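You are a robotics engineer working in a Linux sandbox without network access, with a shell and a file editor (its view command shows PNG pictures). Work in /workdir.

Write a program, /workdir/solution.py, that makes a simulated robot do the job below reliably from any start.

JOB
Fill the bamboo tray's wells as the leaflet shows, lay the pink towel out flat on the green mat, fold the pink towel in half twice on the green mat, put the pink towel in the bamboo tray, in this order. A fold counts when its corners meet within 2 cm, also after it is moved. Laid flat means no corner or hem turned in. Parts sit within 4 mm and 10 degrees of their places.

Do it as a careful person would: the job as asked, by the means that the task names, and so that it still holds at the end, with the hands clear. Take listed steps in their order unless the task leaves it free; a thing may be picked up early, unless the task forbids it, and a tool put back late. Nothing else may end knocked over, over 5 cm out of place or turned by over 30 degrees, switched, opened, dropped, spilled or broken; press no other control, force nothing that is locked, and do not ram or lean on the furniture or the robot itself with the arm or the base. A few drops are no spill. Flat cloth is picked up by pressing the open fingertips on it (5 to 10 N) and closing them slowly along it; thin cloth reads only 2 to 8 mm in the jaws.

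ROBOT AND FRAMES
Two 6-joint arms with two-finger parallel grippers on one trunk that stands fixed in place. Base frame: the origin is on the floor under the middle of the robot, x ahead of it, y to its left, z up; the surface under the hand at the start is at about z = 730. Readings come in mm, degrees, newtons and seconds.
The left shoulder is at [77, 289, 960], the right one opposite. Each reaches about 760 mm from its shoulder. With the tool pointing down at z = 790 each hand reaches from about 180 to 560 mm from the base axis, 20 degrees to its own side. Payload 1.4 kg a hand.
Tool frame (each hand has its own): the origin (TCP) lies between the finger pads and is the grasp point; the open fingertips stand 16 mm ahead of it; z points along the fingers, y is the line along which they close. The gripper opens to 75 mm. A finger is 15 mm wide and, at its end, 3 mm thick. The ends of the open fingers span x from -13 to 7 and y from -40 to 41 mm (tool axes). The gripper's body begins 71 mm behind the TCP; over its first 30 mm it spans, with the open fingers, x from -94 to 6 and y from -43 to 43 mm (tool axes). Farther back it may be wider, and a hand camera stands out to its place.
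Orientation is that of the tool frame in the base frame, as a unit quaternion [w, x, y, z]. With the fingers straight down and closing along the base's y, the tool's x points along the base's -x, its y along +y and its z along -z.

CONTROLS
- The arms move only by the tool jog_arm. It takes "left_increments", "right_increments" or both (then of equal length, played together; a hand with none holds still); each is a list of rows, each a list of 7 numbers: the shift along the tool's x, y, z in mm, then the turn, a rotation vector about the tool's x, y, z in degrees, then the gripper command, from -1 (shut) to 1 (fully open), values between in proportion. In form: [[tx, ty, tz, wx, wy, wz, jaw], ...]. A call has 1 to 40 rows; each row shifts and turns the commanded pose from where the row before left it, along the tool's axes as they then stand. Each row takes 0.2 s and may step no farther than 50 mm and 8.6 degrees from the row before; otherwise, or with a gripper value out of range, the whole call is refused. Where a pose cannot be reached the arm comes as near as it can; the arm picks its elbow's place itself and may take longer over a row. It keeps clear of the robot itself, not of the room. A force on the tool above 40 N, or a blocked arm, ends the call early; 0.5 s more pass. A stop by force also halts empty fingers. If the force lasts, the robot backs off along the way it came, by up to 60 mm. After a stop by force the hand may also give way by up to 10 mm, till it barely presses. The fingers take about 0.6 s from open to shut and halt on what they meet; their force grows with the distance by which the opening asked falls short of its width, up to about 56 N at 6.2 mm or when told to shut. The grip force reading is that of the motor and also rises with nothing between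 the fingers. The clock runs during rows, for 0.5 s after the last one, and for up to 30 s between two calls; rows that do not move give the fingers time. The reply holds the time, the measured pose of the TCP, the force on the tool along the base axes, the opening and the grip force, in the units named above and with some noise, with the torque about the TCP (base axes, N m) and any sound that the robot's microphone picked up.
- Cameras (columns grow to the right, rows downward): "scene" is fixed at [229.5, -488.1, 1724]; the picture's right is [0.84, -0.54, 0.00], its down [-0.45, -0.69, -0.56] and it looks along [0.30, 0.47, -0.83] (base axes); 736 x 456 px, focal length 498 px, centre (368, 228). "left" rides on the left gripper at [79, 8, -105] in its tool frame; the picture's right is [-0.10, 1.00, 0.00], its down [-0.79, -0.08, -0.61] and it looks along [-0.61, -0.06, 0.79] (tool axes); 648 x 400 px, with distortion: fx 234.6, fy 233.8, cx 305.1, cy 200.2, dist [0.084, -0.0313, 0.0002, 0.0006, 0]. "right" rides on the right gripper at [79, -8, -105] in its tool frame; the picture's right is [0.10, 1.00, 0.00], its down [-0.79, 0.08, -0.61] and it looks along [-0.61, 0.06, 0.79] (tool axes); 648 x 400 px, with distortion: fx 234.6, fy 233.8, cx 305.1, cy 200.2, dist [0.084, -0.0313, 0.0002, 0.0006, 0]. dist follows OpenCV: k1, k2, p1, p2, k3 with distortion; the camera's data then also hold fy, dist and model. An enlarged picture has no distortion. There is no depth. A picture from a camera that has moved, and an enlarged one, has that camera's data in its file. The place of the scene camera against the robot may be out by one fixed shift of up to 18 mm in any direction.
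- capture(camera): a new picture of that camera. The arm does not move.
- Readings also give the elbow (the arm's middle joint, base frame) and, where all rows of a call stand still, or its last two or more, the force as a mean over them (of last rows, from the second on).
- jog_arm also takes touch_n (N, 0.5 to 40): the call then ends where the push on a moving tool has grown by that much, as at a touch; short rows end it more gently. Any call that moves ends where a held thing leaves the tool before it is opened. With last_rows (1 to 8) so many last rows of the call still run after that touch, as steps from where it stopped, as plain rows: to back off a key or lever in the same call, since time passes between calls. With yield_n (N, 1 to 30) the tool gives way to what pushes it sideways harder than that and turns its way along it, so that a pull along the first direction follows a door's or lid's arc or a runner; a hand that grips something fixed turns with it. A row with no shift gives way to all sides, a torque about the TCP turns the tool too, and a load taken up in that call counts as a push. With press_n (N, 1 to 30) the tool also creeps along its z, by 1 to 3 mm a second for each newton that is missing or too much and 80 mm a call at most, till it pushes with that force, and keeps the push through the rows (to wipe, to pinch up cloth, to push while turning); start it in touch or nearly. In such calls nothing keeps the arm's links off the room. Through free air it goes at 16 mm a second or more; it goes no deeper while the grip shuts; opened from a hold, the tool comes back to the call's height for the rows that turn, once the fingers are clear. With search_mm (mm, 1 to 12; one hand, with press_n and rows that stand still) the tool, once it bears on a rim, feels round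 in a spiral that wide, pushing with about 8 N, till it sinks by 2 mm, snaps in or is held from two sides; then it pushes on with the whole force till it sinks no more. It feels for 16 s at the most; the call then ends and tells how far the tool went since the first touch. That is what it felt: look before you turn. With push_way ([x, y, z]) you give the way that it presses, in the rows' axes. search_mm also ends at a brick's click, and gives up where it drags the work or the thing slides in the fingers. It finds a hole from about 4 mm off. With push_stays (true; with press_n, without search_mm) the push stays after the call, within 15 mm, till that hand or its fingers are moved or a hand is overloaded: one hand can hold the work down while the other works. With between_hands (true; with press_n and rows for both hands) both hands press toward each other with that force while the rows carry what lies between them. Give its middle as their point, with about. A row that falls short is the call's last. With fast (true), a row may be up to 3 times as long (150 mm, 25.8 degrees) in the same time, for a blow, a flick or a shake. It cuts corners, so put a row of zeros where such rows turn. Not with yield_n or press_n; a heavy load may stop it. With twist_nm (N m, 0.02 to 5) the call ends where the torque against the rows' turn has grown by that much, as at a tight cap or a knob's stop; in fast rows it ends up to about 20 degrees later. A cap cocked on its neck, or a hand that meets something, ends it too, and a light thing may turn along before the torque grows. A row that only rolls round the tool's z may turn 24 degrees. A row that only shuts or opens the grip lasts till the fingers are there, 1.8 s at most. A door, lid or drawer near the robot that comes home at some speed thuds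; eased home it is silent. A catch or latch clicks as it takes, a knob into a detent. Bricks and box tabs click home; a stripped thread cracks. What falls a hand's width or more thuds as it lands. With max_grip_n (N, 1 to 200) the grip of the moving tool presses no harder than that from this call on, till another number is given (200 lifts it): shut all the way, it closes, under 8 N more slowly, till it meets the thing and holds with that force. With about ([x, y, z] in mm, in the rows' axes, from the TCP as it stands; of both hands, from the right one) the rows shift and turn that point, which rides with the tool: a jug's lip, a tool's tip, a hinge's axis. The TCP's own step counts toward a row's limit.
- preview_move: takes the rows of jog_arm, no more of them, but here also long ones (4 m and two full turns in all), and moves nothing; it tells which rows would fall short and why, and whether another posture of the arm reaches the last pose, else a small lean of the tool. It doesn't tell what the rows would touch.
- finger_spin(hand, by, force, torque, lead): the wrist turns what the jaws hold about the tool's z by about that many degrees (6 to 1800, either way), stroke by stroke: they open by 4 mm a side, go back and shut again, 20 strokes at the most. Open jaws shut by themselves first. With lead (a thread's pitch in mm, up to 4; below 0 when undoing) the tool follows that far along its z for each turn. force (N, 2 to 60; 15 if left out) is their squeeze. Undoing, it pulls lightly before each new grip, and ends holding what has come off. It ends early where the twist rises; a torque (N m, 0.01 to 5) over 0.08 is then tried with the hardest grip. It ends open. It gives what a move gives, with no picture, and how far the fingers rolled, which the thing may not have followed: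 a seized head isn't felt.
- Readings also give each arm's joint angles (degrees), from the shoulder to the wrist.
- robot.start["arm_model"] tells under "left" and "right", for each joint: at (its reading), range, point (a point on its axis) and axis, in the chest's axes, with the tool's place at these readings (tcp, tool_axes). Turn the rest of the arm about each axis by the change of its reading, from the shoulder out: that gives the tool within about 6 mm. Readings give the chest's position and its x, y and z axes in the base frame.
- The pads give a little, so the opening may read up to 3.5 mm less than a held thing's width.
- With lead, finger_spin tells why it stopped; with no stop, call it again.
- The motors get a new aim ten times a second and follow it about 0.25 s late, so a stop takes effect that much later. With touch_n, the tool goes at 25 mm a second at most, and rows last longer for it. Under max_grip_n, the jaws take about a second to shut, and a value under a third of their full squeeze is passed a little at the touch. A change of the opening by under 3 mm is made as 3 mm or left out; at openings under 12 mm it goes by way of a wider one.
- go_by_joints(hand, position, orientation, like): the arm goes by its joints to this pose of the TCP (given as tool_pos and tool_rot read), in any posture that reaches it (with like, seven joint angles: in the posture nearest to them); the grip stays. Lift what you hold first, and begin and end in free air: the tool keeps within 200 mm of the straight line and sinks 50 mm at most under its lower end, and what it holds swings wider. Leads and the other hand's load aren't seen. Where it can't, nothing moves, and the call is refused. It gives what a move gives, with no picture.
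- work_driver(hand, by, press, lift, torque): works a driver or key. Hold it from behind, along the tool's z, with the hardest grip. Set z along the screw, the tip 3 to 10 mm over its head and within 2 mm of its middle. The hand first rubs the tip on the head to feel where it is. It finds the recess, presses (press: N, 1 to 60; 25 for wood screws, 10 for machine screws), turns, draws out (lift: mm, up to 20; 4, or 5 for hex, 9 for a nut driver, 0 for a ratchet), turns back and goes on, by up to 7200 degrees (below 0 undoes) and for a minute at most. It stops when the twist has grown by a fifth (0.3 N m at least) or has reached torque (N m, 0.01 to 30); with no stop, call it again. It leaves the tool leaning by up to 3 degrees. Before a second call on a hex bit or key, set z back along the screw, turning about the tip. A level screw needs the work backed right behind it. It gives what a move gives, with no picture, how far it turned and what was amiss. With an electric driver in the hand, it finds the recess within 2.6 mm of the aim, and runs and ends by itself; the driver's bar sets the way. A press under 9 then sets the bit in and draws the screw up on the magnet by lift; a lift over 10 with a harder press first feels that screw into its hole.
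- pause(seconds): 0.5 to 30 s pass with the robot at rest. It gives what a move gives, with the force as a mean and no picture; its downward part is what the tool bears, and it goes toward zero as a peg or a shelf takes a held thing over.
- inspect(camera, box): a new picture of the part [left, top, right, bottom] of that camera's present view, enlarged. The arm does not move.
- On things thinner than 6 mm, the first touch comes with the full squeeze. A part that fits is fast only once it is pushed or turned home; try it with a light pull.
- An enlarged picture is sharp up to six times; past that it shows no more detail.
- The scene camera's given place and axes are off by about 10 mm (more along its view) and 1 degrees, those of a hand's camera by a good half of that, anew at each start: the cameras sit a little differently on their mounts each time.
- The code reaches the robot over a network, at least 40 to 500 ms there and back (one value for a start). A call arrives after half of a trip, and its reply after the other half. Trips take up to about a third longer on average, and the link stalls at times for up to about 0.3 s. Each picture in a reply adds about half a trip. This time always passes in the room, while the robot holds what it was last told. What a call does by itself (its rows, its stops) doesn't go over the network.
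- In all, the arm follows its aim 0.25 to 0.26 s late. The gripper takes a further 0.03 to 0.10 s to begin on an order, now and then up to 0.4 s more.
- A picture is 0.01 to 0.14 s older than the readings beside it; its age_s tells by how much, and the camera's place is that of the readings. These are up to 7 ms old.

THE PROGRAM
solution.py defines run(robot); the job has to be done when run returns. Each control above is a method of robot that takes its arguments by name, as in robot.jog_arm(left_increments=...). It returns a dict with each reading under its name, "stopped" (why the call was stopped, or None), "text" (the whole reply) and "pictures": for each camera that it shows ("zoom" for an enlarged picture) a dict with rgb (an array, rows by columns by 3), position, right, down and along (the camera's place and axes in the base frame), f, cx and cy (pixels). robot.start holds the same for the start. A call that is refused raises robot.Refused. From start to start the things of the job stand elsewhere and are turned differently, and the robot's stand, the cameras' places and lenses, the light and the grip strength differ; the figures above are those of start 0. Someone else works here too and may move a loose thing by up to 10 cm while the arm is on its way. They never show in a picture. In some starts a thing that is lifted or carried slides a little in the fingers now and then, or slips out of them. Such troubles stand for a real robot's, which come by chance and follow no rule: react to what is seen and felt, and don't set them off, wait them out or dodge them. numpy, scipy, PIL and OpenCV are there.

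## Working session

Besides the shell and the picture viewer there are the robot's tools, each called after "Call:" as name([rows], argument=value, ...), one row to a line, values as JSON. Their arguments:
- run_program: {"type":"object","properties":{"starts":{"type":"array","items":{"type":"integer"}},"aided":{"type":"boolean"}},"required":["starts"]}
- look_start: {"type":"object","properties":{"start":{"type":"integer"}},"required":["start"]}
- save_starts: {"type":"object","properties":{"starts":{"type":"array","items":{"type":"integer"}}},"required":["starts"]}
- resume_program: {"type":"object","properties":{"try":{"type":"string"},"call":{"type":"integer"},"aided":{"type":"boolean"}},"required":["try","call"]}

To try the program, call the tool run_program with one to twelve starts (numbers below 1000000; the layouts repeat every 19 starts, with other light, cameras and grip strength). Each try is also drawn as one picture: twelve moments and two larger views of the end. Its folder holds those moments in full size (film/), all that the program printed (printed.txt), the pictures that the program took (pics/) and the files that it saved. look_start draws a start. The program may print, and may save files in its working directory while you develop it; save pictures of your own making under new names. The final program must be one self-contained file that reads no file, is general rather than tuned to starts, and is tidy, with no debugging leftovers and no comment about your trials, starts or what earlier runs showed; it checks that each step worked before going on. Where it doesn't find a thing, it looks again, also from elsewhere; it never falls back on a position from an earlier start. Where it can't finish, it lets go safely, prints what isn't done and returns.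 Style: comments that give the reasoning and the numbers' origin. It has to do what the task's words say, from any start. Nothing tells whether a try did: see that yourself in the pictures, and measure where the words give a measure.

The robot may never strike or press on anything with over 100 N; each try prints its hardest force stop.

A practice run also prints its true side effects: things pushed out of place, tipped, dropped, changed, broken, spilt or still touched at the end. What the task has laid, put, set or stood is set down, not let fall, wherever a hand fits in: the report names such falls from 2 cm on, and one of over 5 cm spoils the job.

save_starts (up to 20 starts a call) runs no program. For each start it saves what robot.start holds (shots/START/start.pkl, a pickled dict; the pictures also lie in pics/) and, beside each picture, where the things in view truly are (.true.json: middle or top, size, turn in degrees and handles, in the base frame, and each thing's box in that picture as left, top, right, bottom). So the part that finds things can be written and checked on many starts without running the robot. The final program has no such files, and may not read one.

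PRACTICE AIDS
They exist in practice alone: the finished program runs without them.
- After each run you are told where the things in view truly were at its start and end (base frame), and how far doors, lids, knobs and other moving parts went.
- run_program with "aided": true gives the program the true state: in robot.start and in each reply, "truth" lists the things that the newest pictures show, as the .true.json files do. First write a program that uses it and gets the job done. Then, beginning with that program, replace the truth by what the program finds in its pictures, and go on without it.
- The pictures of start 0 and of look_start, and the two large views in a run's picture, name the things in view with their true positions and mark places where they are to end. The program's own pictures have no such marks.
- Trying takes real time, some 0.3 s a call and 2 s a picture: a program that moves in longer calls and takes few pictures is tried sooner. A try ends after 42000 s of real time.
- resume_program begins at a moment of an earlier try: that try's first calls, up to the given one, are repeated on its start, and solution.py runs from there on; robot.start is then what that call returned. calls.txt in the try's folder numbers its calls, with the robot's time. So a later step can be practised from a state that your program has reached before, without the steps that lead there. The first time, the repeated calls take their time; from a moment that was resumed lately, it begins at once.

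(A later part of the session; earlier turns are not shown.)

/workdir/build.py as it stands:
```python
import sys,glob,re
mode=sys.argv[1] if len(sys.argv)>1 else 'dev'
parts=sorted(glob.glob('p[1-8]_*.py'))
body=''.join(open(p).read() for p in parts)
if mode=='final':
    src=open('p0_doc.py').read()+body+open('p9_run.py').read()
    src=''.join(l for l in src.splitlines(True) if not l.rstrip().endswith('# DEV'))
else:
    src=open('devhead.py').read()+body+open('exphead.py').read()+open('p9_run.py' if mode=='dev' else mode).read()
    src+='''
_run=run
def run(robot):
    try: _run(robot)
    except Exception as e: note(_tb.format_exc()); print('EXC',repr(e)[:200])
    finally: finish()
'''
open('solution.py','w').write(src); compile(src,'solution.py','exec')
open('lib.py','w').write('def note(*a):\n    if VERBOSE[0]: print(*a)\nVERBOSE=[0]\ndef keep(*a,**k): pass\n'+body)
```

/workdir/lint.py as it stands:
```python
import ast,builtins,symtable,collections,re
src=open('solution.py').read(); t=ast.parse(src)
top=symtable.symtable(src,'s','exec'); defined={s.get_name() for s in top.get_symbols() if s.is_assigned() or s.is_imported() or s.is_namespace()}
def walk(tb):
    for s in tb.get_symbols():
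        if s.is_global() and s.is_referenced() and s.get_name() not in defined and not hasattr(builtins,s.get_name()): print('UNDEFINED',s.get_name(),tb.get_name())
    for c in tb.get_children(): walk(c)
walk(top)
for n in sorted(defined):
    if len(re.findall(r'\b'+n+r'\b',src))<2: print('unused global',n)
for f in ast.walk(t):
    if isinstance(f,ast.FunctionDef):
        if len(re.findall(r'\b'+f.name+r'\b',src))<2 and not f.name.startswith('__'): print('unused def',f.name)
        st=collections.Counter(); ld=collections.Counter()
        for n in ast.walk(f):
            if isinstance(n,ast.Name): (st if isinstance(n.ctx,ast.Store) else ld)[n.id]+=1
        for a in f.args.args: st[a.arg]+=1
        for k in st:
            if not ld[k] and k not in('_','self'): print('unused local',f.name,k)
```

Call:
run_program(starts=[1039,1050,1034,1043,1016,1057,1054,1000,1002,1003,1004,1007], aided=true)

```text
start 1039: the program ran to its end; ended at 256 s after 161 calls; force stops 0; side effects: none; picture: runs/121_start1039/film.png
truly, at the start (base frame, mm): base coat bottle middle [385.0, -305.0, 772.0], turned -90.0 degrees; colour coat bottle middle [320.0, -255.0, 772.0], turned -90.0 degrees; gloss coat bottle middle [255.0, -205.0, 772.0], turned -90.0 degrees; nail oil bottle middle [390.0, -205.0, 772.0], turned -90.0 degrees; sanding block middle [250.0, -303.0, 772.0], turned -90.0 degrees; pink towel middle [364.0, 247.0, 754.0], its own corners [[390.0, 349.0, 733.0], [308.0, 241.0, 733.0], [270.0, 169.0, 733.0], [502.0, 301.0, 733.0]], 26% lying open; green mat top [460.0, 65.0, 730.0], turned 90.0 degrees; bamboo tray top [323.0, -255.0, 735.0], turned -90.0 degrees; bamboo tray middle [350.0, -255.0, 743.0], turned -90.0 degrees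; swatch stick middle [424.0, -468.0, 748.0], turned 89.0 degrees; swatch stick middle [458.0, -468.0, 748.0], turned 90.0 degrees; leaflet middle [680.0, -93.0, 863.0], turned -82.0 degrees; swatch stick middle [491.0, -468.0, 748.0], turned 91.0 degrees; swatch stick middle [529.0, -468.0, 748.0], turned 89.0 degrees; stick rest middle [510.0, -470.0, 737.0], turned -90.0 degrees; swatch stick middle [563.0, -468.0, 748.0], turned 90.0 degrees
truly, at the end (base frame, mm): base coat bottle middle [486.0, -178.0, 775.0], turned -90.0 degrees; colour coat bottle middle [485.0, -218.0, 775.0], turned -90.0 degrees; gloss coat bottle middle [485.0, -258.0, 775.0], turned -90.0 degrees; nail oil bottle middle [485.0, -298.0, 775.0], turned -90.0 degrees; sanding block middle [486.0, -336.0, 775.0], turned -90.0 degrees; pink towel middle [364.0, 247.0, 754.0], its own corners [[390.0, 349.0, 733.0], [308.0, 241.0, 733.0], [270.0, 169.0, 733.0], [502.0, 301.0, 733.0]], 26% lying open; green mat top [460.0, 65.0, 730.0], turned 90.0 degrees; bamboo tray top [324.0, -255.0, 735.0], turned -90.0 degrees; swatch stick middle [424.0, -468.0, 748.0], turned 89.0 degrees; bamboo tray middle [350.0, -255.0, 743.0], turned -90.0 degrees; swatch stick middle [458.0, -468.0, 748.0], turned 90.0 degrees; swatch stick middle [491.0, -468.0, 748.0], turned 91.0 degrees; stick rest middle [510.0, -470.0, 737.0], turned -90.0 degrees; swatch stick middle [529.0, -468.0, 748.0], turned 89.0 degrees; swatch stick middle [563.0, -468.0, 748.0], turned 90.0 degrees; swatch stick middle [596.0, -468.0, 748.0], turned 91.0 degrees

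start 1050: the program ran to its end; ended at 215 s after 164 calls; force stops 0; side effects: none; picture: runs/121_start1050/film.png
truly, at the start (base frame, mm): base coat bottle middle [461.0, -335.0, 772.0], turned -175.0 degrees; colour coat bottle middle [506.0, -266.0, 772.0], turned -175.0 degrees; gloss coat bottle middle [550.0, -197.0, 772.0], turned -175.0 degrees; nail oil bottle middle [561.0, -332.0, 772.0], turned -175.0 degrees; sanding block middle [452.0, -200.0, 772.0], turned -175.0 degrees; pink towel middle [548.0, 156.0, 753.0], its own corners [[587.0, 258.0, 733.0], [492.0, 160.0, 733.0], [445.0, 90.0, 733.0], [692.0, 205.0, 734.0]], 28% lying open; green mat top [560.0, -35.0, 730.0], turned 90.0 degrees; bamboo tray top [506.0, -270.0, 735.0], turned -175.0 degrees; swatch stick middle [524.0, -568.0, 748.0], turned 89.0 degrees; bamboo tray middle [508.0, -296.0, 743.0], turned -175.0 degrees; swatch stick middle [558.0, -568.0, 748.0], turned 90.0 degrees; swatch stick middle [591.0, -568.0, 748.0], turned 91.0 degrees; stick rest middle [610.0, -570.0, 737.0], turned -90.0 degrees
truly, at the end (base frame, mm): base coat bottle middle [597.0, -426.0, 775.0], turned -175.0 degrees; colour coat bottle middle [556.0, -429.0, 775.0], turned -176.0 degrees; gloss coat bottle middle [518.0, -431.0, 775.0], turned -175.0 degrees; nail oil bottle middle [478.0, -436.0, 775.0], turned -174.0 degrees; sanding block middle [439.0, -439.0, 775.0], turned -175.0 degrees; pink towel middle [548.0, 156.0, 753.0], its own corners [[587.0, 258.0, 733.0], [492.0, 160.0, 733.0], [445.0, 90.0, 733.0], [692.0, 205.0, 734.0]], 28% lying open; green mat top [560.0, -35.0, 730.0], turned 90.0 degrees; bamboo tray top [506.0, -270.0, 735.0],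 turned -175.0 degrees; bamboo tray middle [508.0, -296.0, 743.0], turned -175.0 degrees; swatch stick middle [524.0, -568.0, 748.0], turned 89.0 degrees; swatch stick middle [558.0, -568.0, 748.0], turned 90.0 degrees; swatch stick middle [591.0, -568.0, 748.0], turned 91.0 degrees

start 1034: the program ran to its end; ended at 252 s after 176 calls; force stops 0; side effects: none; picture: runs/121_start1034/film.png
truly, at the start (base frame, mm): base coat bottle middle [435.0, -128.0, 772.0], turned 161.0 degrees; colour coat bottle middle [504.0, -82.0, 772.0], turned 161.0 degrees; gloss coat bottle middle [572.0, -37.0, 772.0], turned 161.0 degrees; nail oil bottle middle [528.0, -165.0, 772.0], turned 161.0 degrees; sanding block middle [481.0, -1.0, 772.0], turned 161.0 degrees; pink towel middle [535.0, 327.0, 752.0], its own corners [[610.0, 407.0, 733.0], [486.0, 353.0, 734.0], [418.0, 314.0, 733.0], [690.0, 313.0, 734.0]], 29% lying open; green mat top [560.0, 115.0, 730.0], turned 90.0 degrees; bamboo tray top [503.0, -86.0, 735.0], turned 161.0 degrees; swatch stick middle [524.0, -418.0, 748.0], turned 89.0 degrees; swatch stick middle [558.0, -418.0, 748.0], turned 90.0 degrees; swatch stick middle [592.0, -418.0, 748.0], turned 91.0 degrees; stick rest middle [610.0, -420.0, 737.0], turned -90.0 degrees; swatch stick middle [629.0, -418.0, 748.0], turned 89.0 degrees; bamboo tray middle [494.0, -111.0, 743.0], turned 161.0 degrees; fan stand middle [575.0, -635.0, 762.0], turned -90.0 degrees
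truly, at the end (base frame, mm): base coat bottle middle [525.0, -265.0, 775.0], turned 159.0 degrees; colour coat bottle middle [487.0, -253.0, 775.0], turned 161.0 degrees; gloss coat bottle middle [448.0, -240.0, 775.0], turned 161.0 degrees; nail oil bottle middle [411.0, -226.0, 775.0], turned 161.0 degrees; sanding block middle [374.0, -214.0, 775.0], turned 161.0 degrees; pink towel middle [535.0, 327.0, 752.0], its own corners [[610.0, 407.0, 733.0], [486.0, 353.0, 734.0], [418.0, 314.0, 733.0], [690.0, 313.0, 734.0]], 29% lying open; green mat top [560.0, 115.0, 730.0], turned 90.0 degrees; bamboo tray top [503.0, -86.0, 735.0], turned 161.0 degrees; swatch stick middle [524.0, -418.0, 748.0], turned 89.0 degrees; swatch stick middle [558.0, -418.0, 748.0], turned 90.0 degrees; swatch stick middle [592.0, -418.0, 748.0], turned 91.0 degrees; bamboo tray middle [494.0, -111.0, 743.0], turned 161.0 degrees; stick rest middle [610.0, -420.0, 737.0], turned -90.0 degrees; swatch stick middle [629.0, -418.0, 748.0], turned 89.0 degrees

start 1043: the program ran to its end; ended at 214 s after 159 calls; force stops 0; side effects: none; picture: runs/121_start1043/film.png
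truly, at the start (base frame, mm): base coat bottle middle [485.0, -355.0, 772.0], turned -90.0 degrees; colour coat bottle middle [420.0, -305.0, 772.0], turned -90.0 degrees; gloss coat bottle middle [355.0, -255.0, 772.0], turned -90.0 degrees; nail oil bottle middle [490.0, -255.0, 772.0], turned -90.0 degrees; sanding block middle [350.0, -353.0, 772.0], turned -90.0 degrees; pink towel middle [507.0, 227.0, 752.0], its own corners [[587.0, 304.0, 733.0], [468.0, 242.0, 732.0], [396.0, 168.0, 733.0], [655.0, 241.0, 733.0]], 28% lying open; green mat top [560.0, 15.0, 730.0], turned 90.0 degrees; bamboo tray top [423.0, -305.0, 735.0], turned -90.0 degrees; bamboo tray middle [450.0, -305.0, 743.0], turned -90.0 degrees; swatch stick middle [524.0, -518.0, 748.0], turned 89.0 degrees; swatch stick middle [558.0, -518.0, 748.0], turned 90.0 degrees
truly, at the end (base frame, mm): base coat bottle middle [585.0, -228.0, 775.0], turned -90.0 degrees; colour coat bottle middle [587.0, -267.0, 775.0], turned -90.0 degrees; gloss coat bottle middle [587.0, -306.0, 775.0], turned -90.0 degrees; nail oil bottle middle [585.0, -347.0, 775.0], turned -92.0 degrees; sanding block middle [586.0, -385.0, 775.0], turned -90.0 degrees; pink towel middle [507.0, 227.0, 752.0], its own corners [[587.0, 304.0, 733.0], [468.0, 242.0, 732.0], [396.0, 168.0, 733.0], [655.0, 241.0, 733.0]], 28% lying open; green mat top [560.0, 15.0, 730.0], turned 90.0 degrees; bamboo tray top [424.0, -305.0, 735.0], turned -90.0 degrees; bamboo tray middle [450.0, -305.0, 743.0], turned -90.0 degrees; swatch stick middle [524.0, -518.0, 748.0], turned 89.0 degrees; swatch stick middle [558.0, -518.0, 748.0], turned 90.0 degrees; swatch stick middle [591.0, -518.0, 748.0], turned 91.0 degrees

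start 1016: the program ran to its end; ended at 225 s after 164 calls; force stops 0; side effects: none; picture: runs/121_start1016/film.png
truly, at the start (base frame, mm): base coat bottle middle [435.0, -355.0, 772.0], turned -90.0 degrees; colour coat bottle middle [370.0, -305.0, 772.0], turned -90.0 degrees; gloss coat bottle middle [305.0, -255.0, 772.0], turned -90.0 degrees; nail oil bottle middle [440.0, -255.0, 772.0], turned -90.0 degrees; sanding block middle [300.0, -353.0, 772.0], turned -90.0 degrees; pink towel middle [430.0, 200.0, 755.0], its own corners [[479.0, 296.0, 733.0], [383.0, 202.0, 733.0], [327.0, 128.0, 733.0], [563.0, 257.0, 733.0]], 27% lying open; green mat top [510.0, 15.0, 730.0], turned 90.0 degrees; bamboo tray top [373.0, -305.0, 735.0], turned -90.0 degrees; bamboo tray middle [400.0, -305.0, 743.0], turned -90.0 degrees
truly, at the end (base frame, mm): base coat bottle middle [537.0, -228.0, 775.0], turned -90.0 degrees; colour coat bottle middle [536.0, -268.0, 775.0], turned -90.0 degrees; gloss coat bottle middle [536.0, -307.0, 775.0], turned -90.0 degrees; nail oil bottle middle [536.0, -347.0, 775.0], turned -90.0 degrees; sanding block middle [535.0, -385.0, 775.0], turned -90.0 degrees; pink towel middle [430.0, 200.0, 755.0], its own corners [[479.0, 296.0, 733.0], [383.0, 202.0, 733.0], [327.0, 128.0, 733.0], [563.0, 257.0, 733.0]], 27% lying open; green mat top [510.0, 15.0, 730.0], turned 90.0 degrees; bamboo tray top [373.0, -305.0, 735.0], turned -90.0 degrees; bamboo tray middle [400.0, -305.0, 743.0], turned -90.0 degrees; swatch stick middle [474.0, -518.0, 748.0], turned 89.0 degrees; swatch stick middle [508.0, -518.0, 748.0], turned 90.0 degrees; swatch stick middle [541.0, -518.0, 748.0], turned 91.0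 degrees; stick rest middle [560.0, -520.0, 737.0], turned -90.0 degrees; swatch stick middle [579.0, -518.0, 748.0], turned 89.0 degrees; swatch stick middle [613.0, -518.0, 748.0], turned 90.0 degrees

start 1057: the program ran to its end; ended at 281 s after 198 calls; force stops 0; side effects: none; picture: runs/121_start1057/film.png
truly, at the start (base frame, mm): base coat bottle middle [448.0, -383.0, 772.0], turned -88.0 degrees; colour coat bottle middle [381.0, -336.0, 772.0], turned -88.0 degrees; gloss coat bottle middle [314.0, -289.0, 772.0], turned -88.0 degrees; nail oil bottle middle [449.0, -283.0, 772.0], turned -88.0 degrees; sanding block middle [313.0, -387.0, 772.0], turned -88.0 degrees; pink towel middle [432.0, 149.0, 752.0], its own corners [[501.0, 236.0, 733.0], [386.0, 165.0, 733.0], [324.0, 108.0, 734.0], [585.0, 154.0, 733.0]], 28% lying open; green mat top [510.0, -35.0, 730.0], turned 90.0 degrees; bamboo tray top [385.0, -336.0, 735.0], turned -88.0 degrees; bamboo tray middle [411.0, -335.0, 743.0], turned -88.0 degrees; leaflet middle [742.0, -97.0, 863.0], turned -78.0 degrees; swatch stick middle [474.0, -568.0, 748.0], turned 89.0 degrees; swatch stick middle [508.0, -568.0, 748.0], turned 90.0 degrees
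truly, at the end (base frame, mm): base coat bottle middle [542.0, -251.0, 775.0], turned -88.0 degrees; colour coat bottle middle [546.0, -291.0, 775.0], turned -88.0 degrees; gloss coat bottle middle [547.0, -332.0, 775.0], turned -88.0 degrees; nail oil bottle middle [548.0, -372.0, 775.0], turned -88.0 degrees; sanding block middle [550.0, -409.0, 775.0], turned -88.0 degrees; pink towel middle [432.0, 149.0, 752.0], its own corners [[501.0, 236.0, 733.0], [386.0, 165.0, 733.0], [324.0, 108.0, 734.0], [585.0, 154.0, 733.0]], 28% lying open; green mat top [510.0, -35.0, 730.0], turned 90.0 degrees; bamboo tray top [384.0, -336.0, 735.0], turned -88.0 degrees; bamboo tray middle [411.0, -335.0, 743.0], turned -88.0 degrees; swatch stick middle [474.0, -568.0, 748.0], turned 89.0 degrees; swatch stick middle [508.0, -568.0, 748.0], turned 90.0 degrees; swatch stick middle [541.0, -568.0, 748.0], turned 91.0 degrees; stick rest middle [560.0, -570.0, 737.0], turned -90.0 degrees; swatch stick middle [579.0, -568.0, 748.0], turned 89.0 degrees

start 1054: the program ran to its end; ended at 270 s after 164 calls; force stops 0; side effects: none; picture: runs/121_start1054/film.png
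truly, at the start (base frame, mm): base coat bottle middle [435.0, -355.0, 772.0], turned -90.0 degrees; colour coat bottle middle [370.0, -305.0, 772.0], turned -90.0 degrees; gloss coat bottle middle [305.0, -255.0, 772.0], turned -90.0 degrees; nail oil bottle middle [440.0, -255.0, 772.0], turned -90.0 degrees; sanding block middle [300.0, -353.0, 772.0], turned -90.0 degrees; pink towel middle [430.0, 200.0, 755.0], its own corners [[479.0, 296.0, 733.0], [383.0, 202.0, 733.0], [327.0, 128.0, 733.0], [563.0, 257.0, 733.0]], 27% lying open; green mat top [510.0, 15.0, 730.0], turned 90.0 degrees; bamboo tray top [373.0, -305.0, 735.0], turned -90.0 degrees; swatch stick middle [474.0, -518.0, 748.0], turned 89.0 degrees; swatch stick middle [508.0, -518.0, 748.0], turned 90.0 degrees; bamboo tray middle [400.0, -305.0, 743.0], turned -90.0 degrees; swatch stick middle [541.0, -518.0, 748.0], turned 91.0 degrees; stick rest middle [560.0, -520.0, 737.0], turned -90.0 degrees; swatch stick middle [579.0, -518.0, 748.0], turned 89.0 degrees; swatch stick middle [613.0, -518.0, 748.0], turned 90.0 degrees; fan stand middle [525.0, -735.0, 762.0], turned -90.0 degrees
truly, at the end (base frame, mm): base coat bottle middle [536.0, -229.0, 775.0], turned -90.0 degrees; colour coat bottle middle [536.0, -268.0, 775.0], turned -90.0 degrees; gloss coat bottle middle [535.0, -309.0, 775.0], turned -91.0 degrees; nail oil bottle middle [536.0, -348.0, 775.0], turned -91.0 degrees; sanding block middle [535.0, -386.0, 775.0], turned -89.0 degrees; pink towel middle [430.0, 200.0, 755.0], its own corners [[479.0, 296.0, 733.0], [383.0, 202.0, 733.0], [327.0, 128.0, 733.0], [563.0, 257.0, 733.0]], 27% lying open; green mat top [510.0, 15.0, 730.0], turned 90.0 degrees; bamboo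 tray top [372.0, -305.0, 735.0], turned -90.0 degrees; bamboo tray middle [399.0, -305.0, 743.0], turned -90.0 degrees; swatch stick middle [474.0, -518.0, 748.0], turned 89.0 degrees; swatch stick middle [508.0, -518.0, 748.0], turned 90.0 degrees; swatch stick middle [541.0, -518.0, 748.0], turned 91.0 degrees; stick rest middle [560.0, -520.0, 737.0], turned -90.0 degrees; swatch stick middle [579.0, -518.0, 748.0], turned 89.0 degrees; swatch stick middle [613.0, -518.0, 748.0], turned 90.0 degrees

start 1000: the program ran to its end; ended at 211 s after 159 calls; force stops 0; side effects: none; picture: runs/121_start1000/film.png
truly, at the start (base frame, mm): base coat bottle middle [448.0, -383.0, 772.0], turned -88.0 degrees; colour coat bottle middle [381.0, -336.0, 772.0], turned -88.0 degrees; gloss coat bottle middle [314.0, -289.0, 772.0], turned -88.0 degrees; nail oil bottle middle [449.0, -283.0, 772.0], turned -88.0 degrees; sanding block middle [313.0, -387.0, 772.0], turned -88.0 degrees; pink towel middle [432.0, 149.0, 752.0], its own corners [[501.0, 236.0, 733.0], [386.0, 165.0, 733.0], [324.0, 108.0, 734.0], [585.0, 154.0, 733.0]], 28% lying open; green mat top [510.0, -35.0, 730.0], turned 90.0 degrees; bamboo tray top [385.0, -336.0, 735.0], turned -88.0 degrees; swatch stick middle [474.0, -568.0, 748.0], turned 89.0 degrees; bamboo tray middle [411.0, -335.0, 743.0], turned -88.0 degrees; swatch stick middle [508.0, -568.0, 748.0], turned 90.0 degrees; swatch stick middle [541.0, -568.0, 748.0], turned 91.0 degrees; stick rest middle [560.0, -570.0, 737.0], turned -90.0 degrees; swatch stick middle [579.0, -568.0, 748.0], turned 89.0 degrees; swatch stick middle [613.0, -568.0, 748.0], turned 90.0 degrees
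truly, at the end (base frame, mm): base coat bottle middle [544.0, -252.0, 775.0], turned -88.0 degrees; colour coat bottle middle [545.0, -291.0, 775.0], turned -88.0 degrees; gloss coat bottle middle [547.0, -332.0, 775.0], turned -89.0 degrees; nail oil bottle middle [548.0, -372.0, 775.0], turned -88.0 degrees; sanding block middle [550.0, -409.0, 775.0], turned -88.0 degrees; pink towel middle [432.0, 149.0, 752.0], its own corners [[501.0, 236.0, 733.0], [386.0, 165.0, 733.0], [324.0, 108.0, 734.0], [585.0, 154.0, 733.0]], 28% lying open; green mat top [510.0, -35.0, 730.0], turned 90.0 degrees; bamboo tray top [385.0, -336.0, 735.0], turned -88.0 degrees; bamboo tray middle [411.0, -335.0, 743.0], turned -88.0 degrees; swatch stick middle [474.0, -568.0, 748.0], turned 89.0 degrees; swatch stick middle [508.0, -568.0, 748.0], turned 90.0 degrees; swatch stick middle [541.0, -568.0, 748.0], turned 91.0 degrees; stick rest middle [560.0, -570.0, 737.0], turned -90.0 degrees; swatch stick middle [579.0, -568.0, 748.0], turned 89.0 degrees

start 1002: the program ran to its end; ended at 240 s after 162 calls; force stops 0; side effects: none; picture: runs/121_start1002/film.png
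truly, at the start (base frame, mm): base coat bottle middle [435.0, -205.0, 772.0], turned -90.0 degrees; colour coat bottle middle [370.0, -155.0, 772.0], turned -90.0 degrees; gloss coat bottle middle [305.0, -105.0, 772.0], turned -90.0 degrees; nail oil bottle middle [440.0, -105.0, 772.0], turned -90.0 degrees; sanding block middle [300.0, -203.0, 772.0], turned -90.0 degrees; pink towel middle [470.0, 363.0, 754.0], its own corners [[526.0, 454.0, 733.0], [417.0, 374.0, 733.0], [367.0, 295.0, 733.0], [621.0, 391.0, 733.0]], 28% lying open; green mat top [510.0, 165.0, 730.0], turned 90.0 degrees; bamboo tray top [374.0, -155.0, 735.0], turned -90.0 degrees; swatch stick middle [474.0, -368.0, 748.0], turned 89.0 degrees; swatch stick middle [508.0, -368.0, 748.0], turned 90.0 degrees; swatch stick middle [542.0, -368.0, 748.0], turned 91.0 degrees; stick rest middle [560.0, -370.0, 737.0], turned -90.0 degrees; swatch stick middle [579.0, -368.0, 748.0], turned 89.0 degrees; fan stand middle [525.0, -585.0, 762.0], turned -90.0 degrees; bamboo tray middle [400.0, -155.0, 743.0], turned -90.0 degrees; swatch stick middle [613.0, -368.0, 748.0], turned 90.0 degrees
truly, at the end (base frame, mm): base coat bottle middle [536.0, -77.0, 775.0], turned -90.0 degrees; colour coat bottle middle [537.0, -117.0, 775.0], turned -90.0 degrees; gloss coat bottle middle [537.0, -158.0, 775.0], turned -89.0 degrees; nail oil bottle middle [536.0, -197.0, 775.0], turned -89.0 degrees; sanding block middle [535.0, -235.0, 775.0], turned -90.0 degrees; pink towel middle [470.0, 363.0, 754.0], its own corners [[526.0, 454.0, 733.0], [417.0, 374.0, 733.0], [367.0, 295.0, 733.0], [621.0, 391.0, 733.0]], 28% lying open; green mat top [510.0, 165.0, 730.0], turned 90.0 degrees; bamboo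 tray top [374.0, -155.0, 735.0], turned -90.0 degrees; swatch stick middle [474.0, -368.0, 748.0], turned 89.0 degrees; swatch stick middle [508.0, -368.0, 748.0], turned 90.0 degrees; swatch stick middle [542.0, -368.0, 748.0], turned 91.0 degrees; bamboo tray middle [400.0, -155.0, 743.0], turned -90.0 degrees; stick rest middle [560.0, -370.0, 737.0], turned -90.0 degrees; swatch stick middle [579.0, -368.0, 748.0], turned 89.0 degrees; fan stand middle [525.0, -585.0, 762.0], turned -90.0 degrees; swatch stick middle [613.0, -368.0, 748.0], turned 90.0 degrees

start 1003: the program ran to its end; ended at 255 s after 191 calls; force stops 0; side effects: none; picture: runs/121_start1003/film.png
truly, at the start (base frame, mm): base coat bottle middle [435.0, -405.0, 772.0], turned -90.0 degrees; colour coat bottle middle [370.0, -355.0, 772.0], turned -90.0 degrees; gloss coat bottle middle [305.0, -305.0, 772.0], turned -90.0 degrees; nail oil bottle middle [440.0, -305.0, 772.0], turned -90.0 degrees; sanding block middle [300.0, -403.0, 772.0], turned -90.0 degrees; pink towel middle [484.0, 207.0, 755.0], its own corners [[554.0, 289.0, 733.0], [438.0, 221.0, 733.0], [368.0, 155.0, 733.0], [628.0, 228.0, 733.0]], 26% lying open; green mat top [510.0, -35.0, 730.0], turned 90.0 degrees; bamboo tray top [373.0, -355.0, 735.0], turned -90.0 degrees; swatch stick middle [474.0, -568.0, 748.0], turned 89.0 degrees; bamboo tray middle [400.0, -355.0, 743.0], turned -90.0 degrees; swatch stick middle [508.0, -568.0, 748.0], turned 90.0 degrees; swatch stick middle [541.0, -568.0, 748.0], turned 91.0 degrees; stick rest middle [560.0, -570.0, 737.0], turned -90.0 degrees; swatch stick middle [579.0, -568.0, 748.0], turned 89.0 degrees
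truly, at the end (base frame, mm): base coat bottle middle [537.0, -276.0, 775.0], turned -90.0 degrees; colour coat bottle middle [535.0, -317.0, 775.0], turned -90.0 degrees; gloss coat bottle middle [537.0, -356.0, 775.0], turned -90.0 degrees; nail oil bottle middle [537.0, -396.0, 775.0], turned -90.0 degrees; sanding block middle [535.0, -434.0, 775.0], turned -90.0 degrees; pink towel middle [484.0, 207.0, 755.0], its own corners [[554.0, 289.0, 733.0], [438.0, 221.0, 733.0], [368.0, 155.0, 733.0], [628.0, 228.0, 733.0]], 26% lying open; green mat top [510.0, -35.0, 730.0], turned 90.0 degrees; bamboo tray top [374.0, -355.0, 735.0], turned -90.0 degrees; bamboo tray middle [400.0, -355.0, 743.0], turned -90.0 degrees; swatch stick middle [474.0, -568.0, 748.0], turned 89.0 degrees; swatch stick middle [508.0, -568.0, 748.0], turned 90.0 degrees; swatch stick middle [541.0, -568.0, 748.0], turned 91.0 degrees; stick rest middle [560.0, -570.0, 737.0], turned -90.0 degrees; swatch stick middle [579.0, -568.0, 748.0], turned 89.0 degrees

start 1004: the program ran to its end; ended at 242 s after 178 calls; force stops 0; side effects: none; picture: runs/121_start1004/film.png
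truly, at the start (base frame, mm): base coat bottle middle [435.0, -255.0, 772.0], turned -90.0 degrees; colour coat bottle middle [370.0, -205.0, 772.0], turned -90.0 degrees; gloss coat bottle middle [305.0, -155.0, 772.0], turned -90.0 degrees; nail oil bottle middle [440.0, -155.0, 772.0], turned -90.0 degrees; sanding block middle [300.0, -253.0, 772.0], turned -90.0 degrees; pink towel middle [381.0, 297.0, 754.0], its own corners [[427.0, 390.0, 733.0], [326.0, 299.0, 733.0], [277.0, 234.0, 733.0], [517.0, 355.0, 736.0]], 26% lying open; green mat top [510.0, 115.0, 730.0], turned 90.0 degrees; bamboo tray top [374.0, -205.0, 735.0], turned -90.0 degrees; bamboo tray middle [400.0, -205.0, 743.0], turned -90.0 degrees; leaflet middle [719.0, 133.0, 863.0], turned -87.0 degrees
truly, at the end (base frame, mm): base coat bottle middle [536.0, -127.0, 775.0], turned -91.0 degrees; colour coat bottle middle [537.0, -167.0, 775.0], turned -90.0 degrees; gloss coat bottle middle [537.0, -207.0, 775.0], turned -90.0 degrees; nail oil bottle middle [536.0, -247.0, 775.0], turned -90.0 degrees; sanding block middle [536.0, -286.0, 775.0], turned -90.0 degrees; pink towel middle [381.0, 297.0, 754.0], its own corners [[427.0, 390.0, 733.0], [326.0, 299.0, 733.0], [277.0, 234.0, 733.0], [517.0, 355.0, 736.0]], 26% lying open; green mat top [510.0, 115.0, 730.0], turned 90.0 degrees; bamboo tray top [374.0, -205.0, 735.0], turned -90.0 degrees; swatch stick middle [474.0, -418.0, 748.0], turned 89.0 degrees; swatch stick middle [508.0, -418.0, 748.0], turned 90.0 degrees; bamboo tray middle [400.0, -205.0, 743.0], turned -90.0 degrees; swatch stick middle [542.0, -418.0, 748.0], turned 91.0 degrees; stick rest middle [560.0, -420.0, 737.0], turned -90.0 degrees; swatch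 stick middle [579.0, -418.0, 748.0], turned 89.0 degrees; swatch stick middle [613.0, -418.0, 748.0], turned 90.0 degrees; fan stand middle [525.0, -635.0, 762.0], turned -90.0 degrees

start 1007: the program ran to its end; ended at 227 s after 160 calls; force stops 0; side effects: none; picture: runs/121_start1007/film.png
truly, at the start (base frame, mm): base coat bottle middle [485.0, -305.0, 772.0], turned -90.0 degrees; colour coat bottle middle [420.0, -255.0, 772.0], turned -90.0 degrees; gloss coat bottle middle [355.0, -205.0, 772.0], turned -90.0 degrees; nail oil bottle middle [490.0, -205.0, 772.0], turned -90.0 degrees; sanding block middle [350.0, -303.0, 772.0], turned -90.0 degrees; pink towel middle [453.0, 240.0, 753.0], its own corners [[498.0, 336.0, 733.0], [398.0, 247.0, 733.0], [351.0, 171.0, 733.0], [616.0, 284.0, 733.0]], 30% lying open; green mat top [560.0, 65.0, 730.0], turned 90.0 degrees; bamboo tray top [423.0, -255.0, 735.0], turned -90.0 degrees; bamboo tray middle [450.0, -255.0, 743.0], turned -90.0 degrees
truly, at the end (base frame, mm): base coat bottle middle [587.0, -178.0, 775.0], turned -89.0 degrees; colour coat bottle middle [587.0, -218.0, 775.0], turned -88.0 degrees; gloss coat bottle middle [587.0, -257.0, 775.0], turned -90.0 degrees; nail oil bottle middle [587.0, -298.0, 775.0], turned -90.0 degrees; sanding block middle [587.0, -334.0, 775.0], turned -90.0 degrees; pink towel middle [453.0, 240.0, 753.0], its own corners [[498.0, 336.0, 733.0], [398.0, 247.0, 733.0], [351.0, 171.0, 733.0], [616.0, 284.0, 733.0]], 30% lying open; green mat top [560.0, 65.0, 730.0], turned 90.0 degrees; bamboo tray top [424.0, -255.0, 735.0], turned -90.0 degrees; swatch stick middle [524.0, -468.0, 748.0], turned 89.0 degrees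; bamboo tray middle [450.0, -255.0, 743.0], turned -90.0 degrees; swatch stick middle [558.0, -468.0, 748.0], turned 90.0 degrees; swatch stick middle [591.0, -468.0, 748.0], turned 91.0 degrees; stick rest middle [610.0, -470.0, 737.0], turned -90.0 degrees; swatch stick middle [629.0, -468.0, 748.0], turned 89.0 degrees
```

```bash
cd /workdir && python3 build.py final && python3 lint.py; awk 'length>110' solution.py; cmp solution.py final_121.txt; grep -n "DEV\|note(\|keep(\|open(" solution.py | head; cat judge.py; head -8 ends115.py | cut -c1-250
```

```text
"""judge(C,D): C {start: corners}, D {start: (tray middle x,y,yaw),[(x,y,yaw) of 5 parts]}"""
import numpy as np
U=np.array((-77.5,-37.5,2.5,42.5,80.7))
def judge(C,D):
  for s,c in C.items():
    c=np.array(c,float); c=c[np.argsort(c[:,2],kind='stable')]
    d=np.linalg.norm(c[:,None,:2]-c[None,:,:2],axis=-1)
    t,p=D[s]; a=np.radians(t[2]); u=np.array([np.cos(a),np.sin(a)]); v=np.array([-u[1],u[0]]); p=np.array(p,float)
    print(s,'max xy %.1f'%d.max(),'| 12 %.1f 34 %.1f 14 %.1f 23 %.1f 13 %.1f 24 %.1f'%(d[0,1],d[2,3],d[0,3],d[1,2],d[0,2],d[1,3]),'| dz %d'%np.ptp(c[:,2]),
     '| parts %.1f mm %d deg'%(np.linalg.norm(p[:,:2]-(t[:2]+U[:,None]*u+136*v),axis=1).max(),abs(p[:,2]-t[2]).max()))
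from judge import judge
judge({213:[[504,-317,743],[504,-316,749],[501,-310,755],[497,-317,738]],
214:[[590,-381,750],[597,-376,748],[599,-368,738],[585,-366,760]],
215:[[591,-284,738],[588,-286,756],[592,-280,750],[595,-276,745]],
216:[[518,-118,756],[514,-121,738],[519,-113,742],[523,-112,749]],
217:[[518,-215,754],[503,-215,738],[507,-225,743],[515,-223,747]],
219:[[423,-189,756],[435,-196,738],[439,-190,743],[443,-187,749]],
220:[[472,-130,773],[483,-144,738],[486,-131,751],[485,-127,761]],
```

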